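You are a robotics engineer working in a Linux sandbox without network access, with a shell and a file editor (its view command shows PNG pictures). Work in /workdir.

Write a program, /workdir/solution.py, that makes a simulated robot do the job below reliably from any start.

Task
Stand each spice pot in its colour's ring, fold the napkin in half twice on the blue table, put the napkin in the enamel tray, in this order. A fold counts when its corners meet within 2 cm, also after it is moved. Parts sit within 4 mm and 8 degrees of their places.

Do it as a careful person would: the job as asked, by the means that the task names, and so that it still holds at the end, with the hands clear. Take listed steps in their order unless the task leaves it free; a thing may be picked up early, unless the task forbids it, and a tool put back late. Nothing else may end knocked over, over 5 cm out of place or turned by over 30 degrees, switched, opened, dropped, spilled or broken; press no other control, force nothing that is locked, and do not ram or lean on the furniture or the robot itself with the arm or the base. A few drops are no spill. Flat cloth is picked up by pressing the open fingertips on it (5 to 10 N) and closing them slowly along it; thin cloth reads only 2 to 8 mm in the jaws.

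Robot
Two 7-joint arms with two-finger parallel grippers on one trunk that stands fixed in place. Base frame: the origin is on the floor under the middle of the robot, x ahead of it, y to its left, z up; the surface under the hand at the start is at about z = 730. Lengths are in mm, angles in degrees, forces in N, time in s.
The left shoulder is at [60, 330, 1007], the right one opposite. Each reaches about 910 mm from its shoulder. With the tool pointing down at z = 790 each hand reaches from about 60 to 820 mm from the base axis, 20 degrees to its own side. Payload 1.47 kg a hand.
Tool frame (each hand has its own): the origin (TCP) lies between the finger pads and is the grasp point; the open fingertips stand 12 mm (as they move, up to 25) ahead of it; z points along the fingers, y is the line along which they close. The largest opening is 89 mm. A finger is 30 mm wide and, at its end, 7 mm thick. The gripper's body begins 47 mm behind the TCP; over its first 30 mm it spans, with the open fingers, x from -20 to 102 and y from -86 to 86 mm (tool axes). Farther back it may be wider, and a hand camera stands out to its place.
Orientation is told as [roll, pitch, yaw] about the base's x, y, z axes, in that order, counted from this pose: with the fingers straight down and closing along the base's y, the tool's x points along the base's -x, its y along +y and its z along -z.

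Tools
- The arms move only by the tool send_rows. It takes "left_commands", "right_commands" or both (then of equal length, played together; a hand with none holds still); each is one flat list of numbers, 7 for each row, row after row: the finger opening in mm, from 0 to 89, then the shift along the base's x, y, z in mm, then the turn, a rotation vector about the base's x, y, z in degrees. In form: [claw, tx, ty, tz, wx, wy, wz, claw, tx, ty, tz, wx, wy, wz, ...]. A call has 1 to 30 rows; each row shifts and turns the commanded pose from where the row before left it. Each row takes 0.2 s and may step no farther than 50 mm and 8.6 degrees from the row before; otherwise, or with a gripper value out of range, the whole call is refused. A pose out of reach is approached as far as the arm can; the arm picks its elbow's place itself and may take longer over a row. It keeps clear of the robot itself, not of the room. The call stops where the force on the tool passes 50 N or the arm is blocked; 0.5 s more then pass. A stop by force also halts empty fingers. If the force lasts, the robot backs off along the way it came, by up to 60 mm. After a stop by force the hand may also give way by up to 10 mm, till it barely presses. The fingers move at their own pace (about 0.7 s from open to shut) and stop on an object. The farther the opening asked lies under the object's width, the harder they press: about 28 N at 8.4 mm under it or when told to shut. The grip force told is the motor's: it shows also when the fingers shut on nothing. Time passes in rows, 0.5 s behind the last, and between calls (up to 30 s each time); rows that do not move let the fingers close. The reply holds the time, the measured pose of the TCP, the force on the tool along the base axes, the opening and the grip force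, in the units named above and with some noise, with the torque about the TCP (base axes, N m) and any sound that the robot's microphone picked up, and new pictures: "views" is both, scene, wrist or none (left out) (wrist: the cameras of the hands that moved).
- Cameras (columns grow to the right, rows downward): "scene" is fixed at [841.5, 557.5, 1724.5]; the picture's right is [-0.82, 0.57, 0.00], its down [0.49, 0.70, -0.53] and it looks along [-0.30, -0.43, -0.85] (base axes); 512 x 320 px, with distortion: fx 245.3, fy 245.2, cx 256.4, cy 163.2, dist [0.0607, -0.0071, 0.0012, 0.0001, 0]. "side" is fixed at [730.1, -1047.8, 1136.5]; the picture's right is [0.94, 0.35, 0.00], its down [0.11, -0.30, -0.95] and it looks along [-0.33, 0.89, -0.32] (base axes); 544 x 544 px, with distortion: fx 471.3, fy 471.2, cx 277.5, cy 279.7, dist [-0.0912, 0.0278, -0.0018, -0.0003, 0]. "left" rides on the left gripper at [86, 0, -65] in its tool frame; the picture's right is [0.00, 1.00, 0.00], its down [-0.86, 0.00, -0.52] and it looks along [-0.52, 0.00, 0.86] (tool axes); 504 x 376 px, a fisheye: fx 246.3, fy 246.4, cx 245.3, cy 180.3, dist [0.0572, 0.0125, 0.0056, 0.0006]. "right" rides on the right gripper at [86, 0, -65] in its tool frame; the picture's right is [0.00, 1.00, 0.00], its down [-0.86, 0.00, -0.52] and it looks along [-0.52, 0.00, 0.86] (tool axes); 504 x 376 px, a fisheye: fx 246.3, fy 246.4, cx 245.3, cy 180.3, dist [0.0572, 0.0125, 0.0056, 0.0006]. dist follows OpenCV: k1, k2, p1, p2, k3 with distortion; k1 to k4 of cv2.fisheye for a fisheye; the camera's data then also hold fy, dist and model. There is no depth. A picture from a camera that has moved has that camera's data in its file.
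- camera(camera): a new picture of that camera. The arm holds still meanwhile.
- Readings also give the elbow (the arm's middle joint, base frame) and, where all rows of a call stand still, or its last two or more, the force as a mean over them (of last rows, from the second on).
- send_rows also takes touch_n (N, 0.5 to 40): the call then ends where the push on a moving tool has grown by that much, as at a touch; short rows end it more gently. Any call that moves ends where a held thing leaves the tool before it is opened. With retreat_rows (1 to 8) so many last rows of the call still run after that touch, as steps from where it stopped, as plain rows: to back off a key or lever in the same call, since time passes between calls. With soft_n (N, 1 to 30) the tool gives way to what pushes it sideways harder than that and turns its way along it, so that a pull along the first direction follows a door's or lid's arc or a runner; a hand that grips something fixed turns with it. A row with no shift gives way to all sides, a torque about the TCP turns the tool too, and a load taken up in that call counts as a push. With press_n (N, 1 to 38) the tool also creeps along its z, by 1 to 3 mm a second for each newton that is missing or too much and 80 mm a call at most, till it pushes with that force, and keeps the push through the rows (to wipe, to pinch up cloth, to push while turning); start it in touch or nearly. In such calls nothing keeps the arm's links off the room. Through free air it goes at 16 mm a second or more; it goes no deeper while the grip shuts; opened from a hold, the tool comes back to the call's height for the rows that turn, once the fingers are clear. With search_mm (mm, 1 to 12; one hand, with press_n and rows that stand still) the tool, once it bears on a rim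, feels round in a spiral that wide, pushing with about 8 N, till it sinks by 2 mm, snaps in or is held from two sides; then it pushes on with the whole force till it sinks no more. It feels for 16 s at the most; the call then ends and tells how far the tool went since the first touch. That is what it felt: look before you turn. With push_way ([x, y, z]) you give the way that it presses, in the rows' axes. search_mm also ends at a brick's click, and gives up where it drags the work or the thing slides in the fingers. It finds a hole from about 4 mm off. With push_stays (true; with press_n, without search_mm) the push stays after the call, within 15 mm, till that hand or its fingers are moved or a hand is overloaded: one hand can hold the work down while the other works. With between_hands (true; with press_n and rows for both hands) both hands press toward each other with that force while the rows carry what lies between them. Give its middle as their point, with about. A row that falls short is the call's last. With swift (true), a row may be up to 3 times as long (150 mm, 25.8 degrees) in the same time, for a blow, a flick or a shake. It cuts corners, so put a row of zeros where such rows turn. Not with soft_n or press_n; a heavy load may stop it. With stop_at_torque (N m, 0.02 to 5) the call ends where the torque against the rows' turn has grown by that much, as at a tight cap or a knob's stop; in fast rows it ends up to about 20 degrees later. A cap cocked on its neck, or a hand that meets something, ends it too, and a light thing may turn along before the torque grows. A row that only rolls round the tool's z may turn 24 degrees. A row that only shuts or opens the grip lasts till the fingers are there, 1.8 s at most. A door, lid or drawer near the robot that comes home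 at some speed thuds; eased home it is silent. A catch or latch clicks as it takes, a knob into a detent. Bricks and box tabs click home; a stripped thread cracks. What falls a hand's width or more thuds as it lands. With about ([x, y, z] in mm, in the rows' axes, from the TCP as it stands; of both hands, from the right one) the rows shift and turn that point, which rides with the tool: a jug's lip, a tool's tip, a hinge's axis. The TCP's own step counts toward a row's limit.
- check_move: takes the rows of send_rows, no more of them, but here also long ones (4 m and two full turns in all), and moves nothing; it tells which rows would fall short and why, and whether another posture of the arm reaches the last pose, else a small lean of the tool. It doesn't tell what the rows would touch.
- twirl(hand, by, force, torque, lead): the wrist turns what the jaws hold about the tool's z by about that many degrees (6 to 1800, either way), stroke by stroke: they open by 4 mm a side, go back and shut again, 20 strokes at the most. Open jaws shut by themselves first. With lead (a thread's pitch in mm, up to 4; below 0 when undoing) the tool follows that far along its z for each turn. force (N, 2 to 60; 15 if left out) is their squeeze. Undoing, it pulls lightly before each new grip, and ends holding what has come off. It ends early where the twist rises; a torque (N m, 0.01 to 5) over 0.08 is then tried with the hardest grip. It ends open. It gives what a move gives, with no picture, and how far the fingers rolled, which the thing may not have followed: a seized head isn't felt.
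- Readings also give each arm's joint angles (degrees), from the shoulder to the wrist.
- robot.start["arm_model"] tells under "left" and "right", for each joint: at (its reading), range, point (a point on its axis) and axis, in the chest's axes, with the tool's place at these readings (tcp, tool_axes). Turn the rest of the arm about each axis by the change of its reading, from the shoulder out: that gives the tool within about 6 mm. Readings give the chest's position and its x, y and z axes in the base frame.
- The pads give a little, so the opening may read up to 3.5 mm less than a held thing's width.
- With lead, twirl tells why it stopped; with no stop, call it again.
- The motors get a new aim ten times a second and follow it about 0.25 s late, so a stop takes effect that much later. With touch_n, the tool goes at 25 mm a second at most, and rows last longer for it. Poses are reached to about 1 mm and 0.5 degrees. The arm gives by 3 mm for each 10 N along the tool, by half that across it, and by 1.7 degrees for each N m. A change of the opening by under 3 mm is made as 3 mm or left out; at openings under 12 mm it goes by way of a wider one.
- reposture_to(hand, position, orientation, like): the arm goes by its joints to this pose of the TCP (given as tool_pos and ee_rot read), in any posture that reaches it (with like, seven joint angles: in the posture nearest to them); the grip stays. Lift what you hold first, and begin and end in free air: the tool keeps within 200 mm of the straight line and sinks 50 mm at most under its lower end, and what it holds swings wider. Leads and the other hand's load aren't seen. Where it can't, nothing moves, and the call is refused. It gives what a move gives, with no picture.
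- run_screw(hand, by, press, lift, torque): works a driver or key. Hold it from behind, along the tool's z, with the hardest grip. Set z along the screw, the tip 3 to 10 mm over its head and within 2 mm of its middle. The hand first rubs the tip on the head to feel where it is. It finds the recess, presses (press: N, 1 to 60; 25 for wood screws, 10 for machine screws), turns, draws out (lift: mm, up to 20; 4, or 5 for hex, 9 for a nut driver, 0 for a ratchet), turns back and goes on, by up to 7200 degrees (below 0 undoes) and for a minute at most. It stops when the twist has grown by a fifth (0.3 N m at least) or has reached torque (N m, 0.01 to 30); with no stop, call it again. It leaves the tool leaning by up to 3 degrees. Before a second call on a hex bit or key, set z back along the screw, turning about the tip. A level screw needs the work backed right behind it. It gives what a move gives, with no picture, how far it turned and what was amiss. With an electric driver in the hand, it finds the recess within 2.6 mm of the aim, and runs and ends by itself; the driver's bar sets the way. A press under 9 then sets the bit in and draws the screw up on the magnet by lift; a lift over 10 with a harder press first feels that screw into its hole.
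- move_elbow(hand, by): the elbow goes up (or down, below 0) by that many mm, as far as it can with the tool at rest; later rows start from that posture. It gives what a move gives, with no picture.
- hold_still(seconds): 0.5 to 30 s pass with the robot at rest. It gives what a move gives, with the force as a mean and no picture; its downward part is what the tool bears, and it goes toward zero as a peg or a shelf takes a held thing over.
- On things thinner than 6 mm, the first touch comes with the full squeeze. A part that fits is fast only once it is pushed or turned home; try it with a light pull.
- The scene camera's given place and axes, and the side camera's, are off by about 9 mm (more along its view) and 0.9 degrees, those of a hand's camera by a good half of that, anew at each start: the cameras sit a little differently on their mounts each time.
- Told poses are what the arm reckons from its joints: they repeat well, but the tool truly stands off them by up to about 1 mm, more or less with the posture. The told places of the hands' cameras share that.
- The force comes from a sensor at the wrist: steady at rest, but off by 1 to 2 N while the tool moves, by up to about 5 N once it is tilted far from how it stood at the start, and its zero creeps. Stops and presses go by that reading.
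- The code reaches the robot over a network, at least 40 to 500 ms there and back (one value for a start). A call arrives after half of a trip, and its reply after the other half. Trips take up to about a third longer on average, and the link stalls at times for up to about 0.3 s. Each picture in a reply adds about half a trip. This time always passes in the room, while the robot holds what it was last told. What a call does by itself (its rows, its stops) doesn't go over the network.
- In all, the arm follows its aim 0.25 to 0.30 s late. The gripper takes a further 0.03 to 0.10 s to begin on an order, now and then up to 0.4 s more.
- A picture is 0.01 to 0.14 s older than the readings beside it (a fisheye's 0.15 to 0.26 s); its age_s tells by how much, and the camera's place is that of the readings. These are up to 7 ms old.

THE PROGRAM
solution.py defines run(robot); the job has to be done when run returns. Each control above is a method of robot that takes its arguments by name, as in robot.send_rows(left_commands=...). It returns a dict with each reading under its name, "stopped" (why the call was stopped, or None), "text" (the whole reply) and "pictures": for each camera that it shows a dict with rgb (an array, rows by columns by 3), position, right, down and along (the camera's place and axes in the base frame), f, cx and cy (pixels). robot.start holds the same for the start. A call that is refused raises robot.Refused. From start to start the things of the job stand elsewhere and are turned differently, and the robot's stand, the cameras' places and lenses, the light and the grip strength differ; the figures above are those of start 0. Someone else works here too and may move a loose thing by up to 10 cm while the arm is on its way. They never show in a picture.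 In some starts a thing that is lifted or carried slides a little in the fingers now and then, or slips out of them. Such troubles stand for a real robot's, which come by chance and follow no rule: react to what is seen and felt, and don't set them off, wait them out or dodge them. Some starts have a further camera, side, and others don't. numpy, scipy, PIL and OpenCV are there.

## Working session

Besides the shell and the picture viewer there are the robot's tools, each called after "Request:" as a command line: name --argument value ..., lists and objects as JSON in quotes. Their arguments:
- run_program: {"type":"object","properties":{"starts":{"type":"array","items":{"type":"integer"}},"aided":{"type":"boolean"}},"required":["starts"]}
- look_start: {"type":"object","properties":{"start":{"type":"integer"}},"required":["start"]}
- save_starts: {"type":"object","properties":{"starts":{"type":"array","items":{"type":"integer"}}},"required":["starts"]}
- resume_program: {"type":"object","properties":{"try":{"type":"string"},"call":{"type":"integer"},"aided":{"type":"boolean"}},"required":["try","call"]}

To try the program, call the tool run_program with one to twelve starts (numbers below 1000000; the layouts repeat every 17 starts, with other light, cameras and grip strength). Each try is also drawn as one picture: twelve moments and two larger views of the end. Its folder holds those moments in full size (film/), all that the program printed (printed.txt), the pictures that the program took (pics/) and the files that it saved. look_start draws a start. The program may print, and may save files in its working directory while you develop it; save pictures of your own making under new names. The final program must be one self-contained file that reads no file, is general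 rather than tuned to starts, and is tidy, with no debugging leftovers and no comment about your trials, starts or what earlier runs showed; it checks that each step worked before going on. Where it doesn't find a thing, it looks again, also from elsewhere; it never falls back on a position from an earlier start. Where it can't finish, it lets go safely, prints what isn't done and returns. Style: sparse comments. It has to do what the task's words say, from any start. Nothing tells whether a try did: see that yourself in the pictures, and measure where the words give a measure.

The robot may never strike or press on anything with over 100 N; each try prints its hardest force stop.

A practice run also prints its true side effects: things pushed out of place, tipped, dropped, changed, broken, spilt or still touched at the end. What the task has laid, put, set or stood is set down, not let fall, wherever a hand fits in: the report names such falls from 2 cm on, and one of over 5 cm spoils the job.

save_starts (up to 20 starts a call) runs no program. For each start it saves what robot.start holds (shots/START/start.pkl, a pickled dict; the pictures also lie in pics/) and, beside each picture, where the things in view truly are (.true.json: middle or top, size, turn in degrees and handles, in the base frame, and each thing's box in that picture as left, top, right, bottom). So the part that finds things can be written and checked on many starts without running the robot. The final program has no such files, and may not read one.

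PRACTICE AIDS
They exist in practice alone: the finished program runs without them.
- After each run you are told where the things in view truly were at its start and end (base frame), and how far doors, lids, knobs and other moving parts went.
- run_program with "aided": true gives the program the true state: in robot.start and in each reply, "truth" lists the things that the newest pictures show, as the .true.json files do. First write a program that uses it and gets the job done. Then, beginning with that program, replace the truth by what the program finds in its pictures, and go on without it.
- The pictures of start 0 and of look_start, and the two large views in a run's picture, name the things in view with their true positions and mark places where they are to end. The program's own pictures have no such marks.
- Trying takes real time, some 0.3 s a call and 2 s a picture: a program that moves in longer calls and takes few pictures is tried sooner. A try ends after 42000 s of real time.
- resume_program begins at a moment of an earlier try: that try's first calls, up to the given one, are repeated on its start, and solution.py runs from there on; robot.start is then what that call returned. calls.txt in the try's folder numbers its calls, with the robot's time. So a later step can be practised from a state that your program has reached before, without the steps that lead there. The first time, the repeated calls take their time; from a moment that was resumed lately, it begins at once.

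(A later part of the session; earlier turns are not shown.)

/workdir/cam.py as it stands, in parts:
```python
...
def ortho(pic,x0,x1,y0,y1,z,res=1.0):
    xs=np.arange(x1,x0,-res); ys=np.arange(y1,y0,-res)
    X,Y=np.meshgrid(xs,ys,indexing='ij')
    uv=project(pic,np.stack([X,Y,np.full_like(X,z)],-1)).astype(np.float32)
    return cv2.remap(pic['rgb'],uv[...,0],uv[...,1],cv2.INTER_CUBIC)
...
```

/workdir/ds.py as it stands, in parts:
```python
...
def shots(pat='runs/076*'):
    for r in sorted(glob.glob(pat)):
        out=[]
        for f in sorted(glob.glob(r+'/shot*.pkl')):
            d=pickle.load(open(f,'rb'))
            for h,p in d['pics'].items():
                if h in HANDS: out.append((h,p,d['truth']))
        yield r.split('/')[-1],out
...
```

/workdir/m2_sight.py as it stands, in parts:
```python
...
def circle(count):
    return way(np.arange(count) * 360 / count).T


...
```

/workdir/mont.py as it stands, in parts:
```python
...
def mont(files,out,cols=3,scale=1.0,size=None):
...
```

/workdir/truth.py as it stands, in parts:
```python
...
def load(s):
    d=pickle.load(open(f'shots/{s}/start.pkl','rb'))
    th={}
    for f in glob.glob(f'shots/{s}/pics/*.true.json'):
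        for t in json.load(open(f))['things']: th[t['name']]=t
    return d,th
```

```bash
cd /workdir && ls runs | head -120 | tr '\n' ' '; echo; ls runs/070_start0 runs/076_start113 | head -120; du -sh runs; nproc; free -g; cat last.sh oo.sh pl.sh vv.py mont.py orth.py crop.py wr.py wx.py truth.py
```

```text
002_start1 003_start5 004_start5 005_start5 006_start5 007_start5 008_start5 009_start5 010_start5 011_start5 012_start5 013_start5 014_start5 015_start5 016_start5 017_start5 018_start5 019_start5 020_start5 021_start5 022_start13 023_start5 024_start5 025_start5 026_start5 027_start5 028_start1 028_start12 028_start5 028_start9 029_start5 030_start5 030_start9 031_start5 031_start9 032_start0 032_start1 032_start13 032_start5 033_start9 034_start5 034_start9 035_start5 036_start5 037_start5 038_start5 039_start5 040_start5 041_start5 042_start5 043_start5 044_start5 045_start5 046_start5 047_start5 048_start5 049_start16 049_start5 049_start6 049_start8 050_start16 051_start16 052_start16 053_start16 054_start16 055_start16 056_start16 057_start16 058_start16 059_start16 060_start16 061_start16 062_start16 063_start16 064_start16 065_start16 066_start16 067_start16 068_start16 069_start0 069_start12 069_start2 069_start9 070_start0 070_start12 070_start13 070_start2 070_start4 070_start7 071_start4 072_start12 073_start2 074_start7 075_start5 076_start102 076_start103 076_start104 076_start105 076_start106 076_start107 076_start108 076_start109 076_start110 076_start111 076_start113 076_start117 077_start0 077_start13 078_start13 079_start200 079_start201 079_start202 079_start203 079_start204 079_start205 079_start206 079_start207 079_start208 079_start209 079_start210 
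runs/070_start0:
calls.txt
film.png
log.txt
printed.txt
shot001.pkl
shot002.pkl
shot003.pkl
shot004.pkl
shot005.pkl
shot006.pkl
shot007.pkl
shot008.pkl
shot009.pkl
shot010.pkl
shot011.pkl
solution.py

runs/076_start113:
calls.txt
film.png
log.txt
printed.txt
shot001.pkl
shot002.pkl
shot003.pkl
shot004.pkl
shot005.pkl
shot006.pkl
shot007.pkl
shot008.pkl
shot009.pkl
shot010.pkl
shot011.pkl
shot012.pkl
shot013.pkl
shot014.pkl
solution.py
1.4G	runs
2
               total        used        free      shared  buff/cache   available
Mem:               3           0           3           0           0           3
Swap:              0           0           0
ls -d /workdir/runs/* | tail -1
n=$(./last.sh | sed 's/_start.*//'); for d in ${n}_start*; do echo "== ${d##*/}"; grep -E "${1:-NAP (hang|free)|span|gaps|>|REF|Error|##}" $d/log.txt | cut -c1-170; done
n=${1:-$(./last.sh | sed 's/_start.*//')}; for d in ${n}_start*; do echo "== ${d##*/}"; grep -E "##|Error|heard|REFUSED" $d/log.txt | grep -vE "stand \[| cal " | sed 's/   ## //' | sed -E 's/np.float[0-9]+//g; s/([0-9]\.[0-9][0-9])[0-9]+/\1/g; s/between/b/; s/depth/d/; s/seated/s/; s/ +/ /g; s/pot [a-z]+ ([0-9.]+) \[[^]]*\] ([0-9.]+) [-0-9.]+ [0-9]+/p \1 \2/' | tr '\n' ' ' | sed -E "s/--- [a-z]+ p [0-9.]+ [0-9.]+ b [0-9.]+ [0-9.]+ d -?[0-4]\.[0-9]+ s [0-9.]+ [0-5]\.[0-9] /ok /g" | cut -c1-${2:-2500}; echo; done
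import glob,sys,subprocess
from cam import *; from mont import mont
d=subprocess.check_output('./last.sh',shell=True).decode().strip().split('_start')[0]
n=int(sys.argv[1]); half=float(sys.argv[2]) if len(sys.argv)>2 else 230; px=int(sys.argv[3]) if len(sys.argv)>3 else 400
from lat import cloth_mask, top_view
ims=[]
for r in sorted(glob.glob(d+'_start*')):
    fs=sorted(glob.glob(r+'/pics/*left.png')+glob.glob(r+'/pics/*right.png'),key=lambda f:int(f.split('/')[-1].split('_')[0]))
    fs=[f for f in fs if not f.split('/')[-1].startswith('000')][-n:]
    for f in fs:
        p=loadpic(f)
        try:
            m,_=cloth_mask(top_view(p,150,850,-350,650,731,1.0)); q=np.argwhere(m); c=(q.min(0)+q.max(0))/2+[150,-350]
        except Exception: c=[450,50]
        im=ortho(p,c[0]-half,c[0]+half,c[1]-half,c[1]+half,731,2*half/px); cv2.putText(im,r.split('/')[-1]+' '+f.split('/')[-1][:-4],(5,15),0,0.5,(255,255,0),1); ims.append(im)
mont(ims,'v/m.png',min(len(ims),int(sys.argv[4]) if len(sys.argv)>4 else 4))
import sys, numpy as np, cv2
from PIL import Image
def mont(files,out,cols=3,scale=1.0,size=None):
    ims=[]
    for f in files:
        im=np.array(Image.open(f).convert('RGB')) if isinstance(f,str) else f
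        if size: 
            k=min(size[0]/im.shape[1],size[1]/im.shape[0]); im=cv2.resize(im,None,fx=k,fy=k,interpolation=cv2.INTER_AREA if k<1 else cv2.INTER_CUBIC)
        elif scale!=1: im=cv2.resize(im,None,fx=scale,fy=scale,interpolation=cv2.INTER_AREA if scale<1 else cv2.INTER_CUBIC)
        im=im.copy()
        if isinstance(f,str): cv2.putText(im,f.split('/')[-1][:-4],(4,14),0,0.45,(255,255,0),1)
        ims.append(im)
    H=max(i.shape[0] for i in ims); W=max(i.shape[1] for i in ims)
    rows=(len(ims)+cols-1)//cols
    o=np.zeros((rows*H,cols*W,3),np.uint8)
    for k,i in enumerate(ims): o[k//cols*H:k//cols*H+i.shape[0],k%cols*W:k%cols*W+i.shape[1]]=i
    Image.fromarray(o).save(out)
if __name__=='__main__':
    mont(sys.argv[3:],'/workdir/v/m.png',int(sys.argv[1]),size=(int(504*float(sys.argv[2])),int(376*float(sys.argv[2]))))
import sys; from cam import *; from mont import mont
x,y,r=map(float,sys.argv[1:4]); res=2*r/480
ims=[]
for f in sys.argv[4:]:
    im=ortho(loadpic(f),x-r,x+r,y-r,y+r,731,res)
    for k in range(0,480,int(round(50/res))): cv2.line(im,(k,0),(k,8),(0,0,0),1); cv2.line(im,(0,k),(8,k),(0,0,0),1)
    cv2.putText(im,f.split('/')[-1][:-4],(10,25),0,0.5,(255,255,0),1); ims.append(im)
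mont(ims,'/workdir/v/m.png',min(4,len(ims)))
import sys,glob; from cam import *; from mont import mont
import subprocess
d=subprocess.check_output('./last.sh',shell=True).decode().strip()
name=sys.argv[1]; x0,x1,y0,y1=map(int,sys.argv[2:6]); k=float(sys.argv[6]); cols=int(sys.argv[7])
fs=sorted(glob.glob(d+f'/pics/*{name}.png')); fs=[f for f in fs if not f.split('/')[-1].startswith('000')]
mont([cv2.resize(loadpic(f)['rgb'][y0:y1,x0:x1],None,fx=k,fy=k,interpolation=cv2.INTER_CUBIC) for f in fs],'/workdir/v/m.png',cols)
import glob,sys,subprocess,cv2,numpy as np
from mont import mont
from PIL import Image
d=subprocess.check_output('./last.sh',shell=True).decode().strip()
n=int(sys.argv[1]); cols=int(sys.argv[2]) if len(sys.argv)>2 else 4
fs=sorted(glob.glob(d+'/pics/*left.png')+glob.glob(d+'/pics/*right.png'),key=lambda f:(int(f.split('/')[-1].split('_')[0]),f))[-n:]
ims=[]
for f in fs:
    im=np.array(Image.open(f).convert('RGB'))[60:340,105:385].copy(); cv2.putText(im,f.split('/')[-1][:-4],(5,15),0,0.5,(255,255,0),1); ims.append(im)
mont(ims,'v/w.png',cols)
import sys,os,cv2,numpy as np
n=int(sys.argv[1]); os.system(f'python3 wr.py {n} 4; python3 vv.py 1 {sys.argv[2] if len(sys.argv)>2 else 150} 560')
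w,b=cv2.imread('v/w.png'),cv2.imread('v/m.png'); H=max(len(w),560)
o=np.zeros((H,w.shape[1]+560,3),np.uint8); o[:len(w),:w.shape[1]]=w; o[:560,w.shape[1]:]=b[:560,:560]; cv2.imwrite('v/x.png',o)
import json,pickle,glob
def load(s):
    d=pickle.load(open(f'shots/{s}/start.pkl','rb'))
    th={}
    for f in glob.glob(f'shots/{s}/pics/*.true.json'):
        for t in json.load(open(f))['things']: th[t['name']]=t
    return d,th
```

```bash
cd /workdir && cat cam.py; cat runs/070_start0/log.txt | cut -c1-200 | grep -E "NAP|##"; for r in 069_start0 069_start12 069_start2 069_start9 070_start0 070_start12 070_start13 070_start2 070_start4 070_start7 071_start4 072_start12 073_start2 074_start7 049_start16 075_start5; do echo $r $(ls runs/$r/*.pkl 2>/dev/null | wc -l); done; ls runs/*/*.pkl | wc -l; cat shots/0/pics/000_scene.true.json | python3 -c "
import json,sys
for t in json.load(sys.stdin)['things']: print({k:v for k,v in t.items() if k!='box'})"
```

```text
import numpy as np, cv2
def project(pic, P):
    P=np.asarray(P,float); d=P-np.asarray(pic['position'],float)
    x,y,z=d@np.asarray(pic['right']),d@np.asarray(pic['down']),d@np.asarray(pic['along'])
    k=pic['dist']
    if pic['model']=='fisheye':
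        r=np.hypot(x,y)+1e-9; t=np.arctan2(r,z); t2=t*t
        td=t*(1+t2*(k[0]+t2*(k[1]+t2*(k[2]+t2*k[3]))))
        u,v=td*x/r,td*y/r
    else:
        z=np.maximum(z,1e-3); a,b=x/z,y/z; r2=a*a+b*b
        g=1+r2*(k[0]+r2*(k[1]+r2*k[4]))
        u=a*g+2*k[2]*a*b+k[3]*(r2+2*a*a); v=b*g+k[2]*(r2+2*b*b)+2*k[3]*a*b
    return np.stack([pic['f']*u+pic['cx'],pic['fy']*v+pic['cy']],-1)
def ortho(pic,x0,x1,y0,y1,z,res=1.0):
    xs=np.arange(x1,x0,-res); ys=np.arange(y1,y0,-res)
    X,Y=np.meshgrid(xs,ys,indexing='ij')
    uv=project(pic,np.stack([X,Y,np.full_like(X,z)],-1)).astype(np.float32)
    return cv2.remap(pic['rgb'],uv[...,0],uv[...,1],cv2.INTER_CUBIC)
import json
from PIL import Image
def loadpic(f):
    f=f[:-4] if f.endswith('.png') else f
    p=json.load(open(f+'.json')); p['rgb']=np.array(Image.open(f+'.png').convert('RGB'))
    for k in('position','right','down','along','dist'): p[k]=np.array(p[k],float)
    return p
   ## plan 210.0 -5.0 250 121.0 [350. 385.]
   NAP home #4 [[560, 372, 735], [618, 172, 735], [775, 237, 735], [717, 450, 735]] 0.39 786.0 d [208, 169, 220, 175, 253, 295]
   NAP pick #14 [[464, 480, 735], [235, 498, 735], [235, 299, 735], [448, 273, 735]] 0.45 784.0 d [229, 199, 214, 207, 291, 309]
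   NAP cycle1 #34 [[319, 268, 731], [554, 231, 734], [582, -60, 732], [321, -71, 731]] 0.83 756.0 d [237, 292, 261, 339, 420, 381]
   NAP parked #44 [[319, 268, 731], [554, 231, 734], [582, -60, 732], [321, -71, 731]] 0.83 756.0 d [237, 292, 261, 339, 420, 381]
   NAP cycle2 #64 [[250, 296, 731], [578, 270, 731], [580, -49, 737], [247, -45, 731]] 0.97 740.0 d [329, 319, 333, 341, 477, 456]
   NAP ironed #71 [[247, 298, 731], [585, 288, 731], [585, -47, 732], [251, -40, 731]] 1.0 736.0 d [338, 335, 334, 338, 482, 468]
   NAP fold1 #88 [[248, 302, 731], [248, 286, 742], [249, -43, 739], [248, -37, 731]] 0.52 748.0 d [19, 329, 10, 339, 345, 323]
   ## offs fold1 #88 [[0, -16, 11], [1, -6, 8]] max 345
   NAP ironed #96 [[248, 301, 731], [247, 286, 739], [249, -43, 739], [248, -37, 731]] 0.52 748.0 d [17, 329, 10, 338, 344, 323]
   NAP fold2 #112 [[248, -51, 740], [251, -50, 739], [254, -50, 738], [252, -43, 731]] 0.27 753.0 d [3, 3, 10, 12, 6, 10]
   ## offs fold2 #112 [[-4, -8, 9], [-1, -7, 8], [2, -7, 7]] max 13
   NAP docked #122 [[248, -51, 740], [251, -50, 739], [254, -50, 738], [252, -43, 731]] 0.27 753.0 d [3, 3, 10, 12, 6, 10]
   ## offs docked #122 [[-4, -8, 9], [-1, -7, 8], [2, -7, 7]] max 13
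   NAP in #137 [[251, 191, 739], [258, 189, 739], [253, 180, 740], [255, 181, 735]] 0.27 767.0 d [7, 10, 5, 11, 11, 9]
   ## offs in #137 [[-4, 10, 4], [3, 8, 4], [-2, -1, 5]] max 11
   NAP pressed #145 [[253, 189, 739], [260, 188, 739], [255, 179, 740], [257, 180, 735]] 0.27 767.0 d [7, 10, 5, 10, 10, 9]
   ## offs pressed #145 [[-4, 9, 4], [3, 8, 4], [-2, -1, 5]] max 11
   NAP home #155 [[785, 280, 739], [783, 287, 739], [793, 285, 740], [791, 283, 735]] 0.27 767.0 d [7, 10, 5, 7, 9, 9]
   ## offs home #155 [[-6, -3, 4], [-8, 4, 4], [2, 2, 5]] max 10
069_start0 6
069_start12 5
069_start2 5
069_start9 4
070_start0 11
070_start12 7
070_start13 7
070_start2 5
070_start4 8
070_start7 5
071_start4 3
072_start12 3
073_start2 3
074_start7 1
049_start16 0
075_start5 0
2266
{'name': 'spice stand', 'centre': [447.0, -171.0, 743.0], 'size': [154.0, 154.0, 26.0], 'yaw': -123.0, 'tilt': 0, 'foot_top_z': [730.0, 756.0]}
{'name': 'salt pot', 'centre': [770.0, -473.0, 758.0], 'size': [30.0, 30.0, 56.0], 'yaw': 158.0, 'tilt': 0, 'foot_top_z': [730.0, 786.0]}
{'name': 'pepper pot', 'centre': [609.0, -325.0, 758.0], 'size': [30.0, 30.0, 56.0], 'yaw': -73.0, 'tilt': 0, 'foot_top_z': [730.0, 786.0]}
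{'name': 'chilli pot', 'centre': [518.0, -535.0, 758.0], 'size': [30.0, 30.0, 56.0], 'yaw': -17.0, 'tilt': 0, 'foot_top_z': [730.0, 786.0]}
{'name': 'turmeric pot', 'centre': [613.0, -380.0, 758.0], 'size': [30.0, 30.0, 56.0], 'yaw': -84.0, 'tilt': 0, 'foot_top_z': [730.0, 786.0]}
{'name': 'coriander pot', 'centre': [519.0, -387.0, 758.0], 'size': [30.0, 30.0, 56.0], 'yaw': -47.0, 'tilt': 0, 'foot_top_z': [730.0, 786.0]}
{'name': 'cumin pot', 'centre': [634.0, -497.0, 758.0], 'size': [30.0, 30.0, 56.0], 'yaw': -143.0, 'tilt': 0, 'foot_top_z': [730.0, 786.0]}
{'name': 'ginger pot', 'centre': [623.0, -446.0, 758.0], 'size': [30.0, 30.0, 56.0], 'yaw': 89.0, 'tilt': 0, 'foot_top_z': [730.0, 786.0]}
{'name': 'cloves pot', 'centre': [365.0, -483.0, 758.0], 'size': [30.0, 30.0, 56.0], 'yaw': 134.0, 'tilt': 0, 'foot_top_z': [730.0, 786.0]}
{'name': 'napkin', 'centre': [670.0, 318.0, 749.0], 'corners': [[717.0, 450.0, 735.0], [543.0, 362.0, 744.0], [618.0, 172.0, 735.0], [789.0, 268.0, 735.0]], 'top_z': 786.0, 'own_corners': [[560.0, 372.0, 735.0], [618.0, 172.0, 735.0], [775.0, 237.0, 735.0], [717.0, 450.0, 735.0]], 'lies_open': 0.39}
{'name': 'blue table', 'top': [640.0, -5.0, 730.0], 'size': [1280.0, 860.0], 'yaw': -90.0}
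{'name': 'linen tray', 'top': [673.0, 318.0, 734.0], 'size': [230.0, 230.0], 'yaw': -67.0}
{'name': 'yellow t-shirt', 'centre': [730.0, 3.0, 763.0], 'corners': [[789.0, 97.0, 734.0], [631.0, 68.0, 741.0], [694.0, -109.0, 742.0], [809.0, -14.0, 800.0]], 'top_z': 834.0, 'own_corners': [[677.0, -76.0, 732.0], [657.0, 99.0, 735.0], [725.0, 70.0, 731.0], [733.0, -19.0, 731.0]], 'lies_open': 0.18, 'neck': [747.0, 67.0, 732.0]}
{'name': 'enamel tray', 'centre': [673.0, 318.0, 742.0], 'size': [236.0, 236.0, 24.0], 'yaw': -67.0, 'tilt': 0, 'foot_top_z': [730.0, 754.0]}
```

View /workdir/runs/070_start0/film.png

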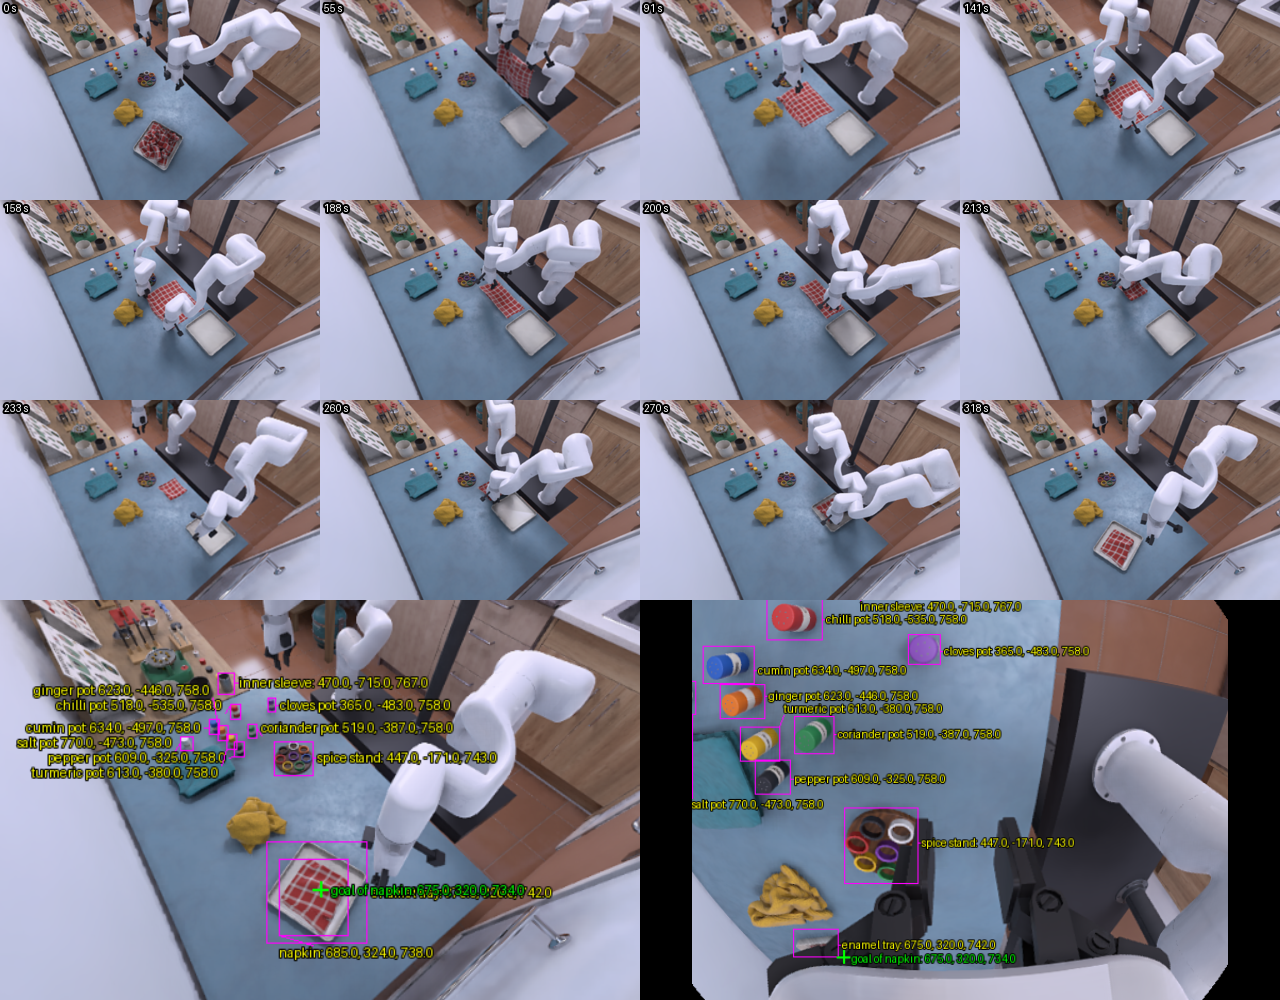

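```bash
cd /workdir && cat > t11.py <<'E'
from ds import *
from cam import ortho
pat=sys.argv[1]; half=float(sys.argv[2]); px=int(sys.argv[3]); cols=int(sys.argv[4]); sel=[int(a) for a in sys.argv[5:]]
ims=[]
for name,out in shots(pat):
    for k,(h,p,T) in enumerate(out):
        if sel and k not in sel: continue
        C=np.array(T['napkin']['own_corners']); c=np.array(T['napkin']['centre'])
        im=ortho(p,c[0]-half,c[0]+half,c[1]-half,c[1]+half,731,2*half/px).copy()
        for i,q in enumerate(C): 
            u=(int((c[1]+half-q[1])*px/2/half),int((c[0]+half-q[0])*px/2/half)); cv2.circle(im,u,2,(0,255,0),-1); cv2.putText(im,str(i),(u[0]+3,u[1]),0,0.4,(0,255,0),1)
        cv2.putText(im,f'{name} {k}',(5,15),0,0.5,(255,255,0),1); ims.append(im)
mont(ims,'v/m.png',cols)
E
python3 t11.py 'runs/070_start0' 240 380 4
```

```text
(no output)
```

View /workdir/v/m.png

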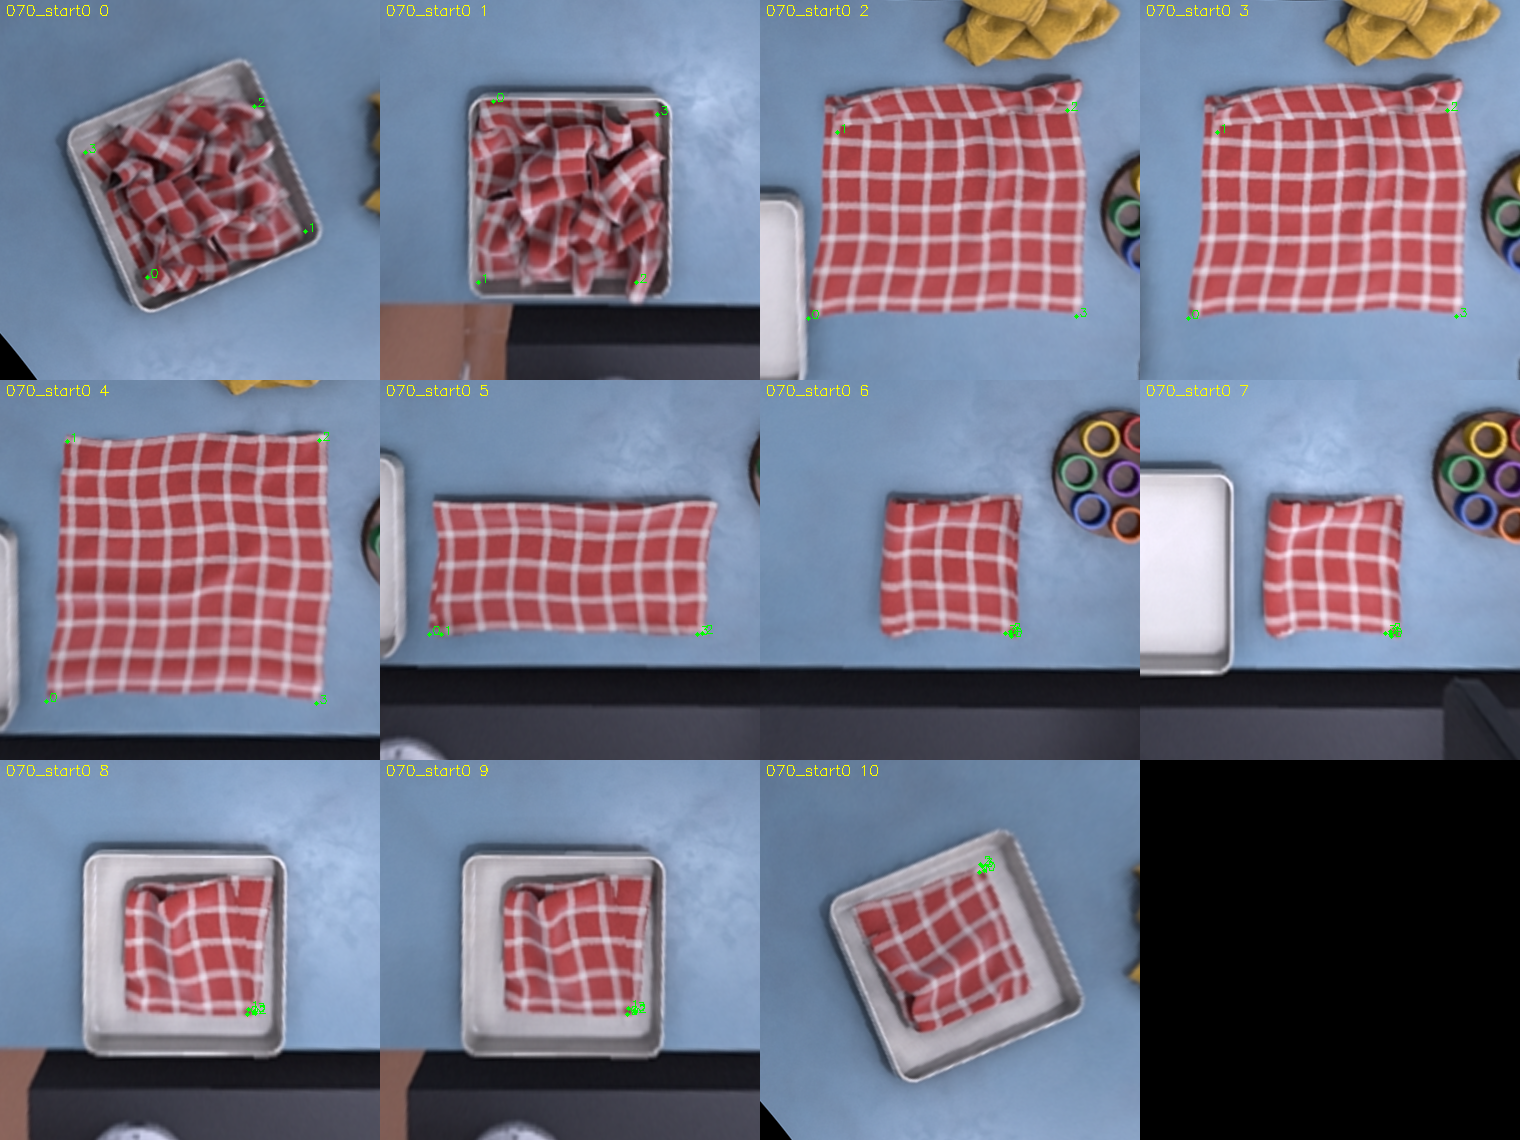

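```bash
cd /workdir && cat > t12.py <<'E'
from ds import *
from cam import ortho
ims=[]; half=240; px=300
for pat in sys.argv[1:]:
  for name,out in shots(pat):
    for k,(h,p,T) in enumerate(out):
        C=np.array(T['napkin']['own_corners']); c=np.array(T['napkin']['centre'])
        im=ortho(p,c[0]-half,c[0]+half,c[1]-half,c[1]+half,731,2*half/px).copy()
        for i,q in enumerate(C): 
            u=(int((c[1]+half-q[1])*px/2/half),int((c[0]+half-q[0])*px/2/half)); cv2.circle(im,u,2,(0,255,0),-1); cv2.putText(im,str(i),(u[0]+3,u[1]),0,0.4,(0,255,0),1)
        cv2.putText(im,f'{name} {k}',(5,15),0,0.5,(255,255,0),1); ims.append(im)
mont(ims,'v/m.png',6)
E
python3 t12.py runs/070_start1[23] runs/070_start[247] runs/071* 
```

```text
(no output)
```

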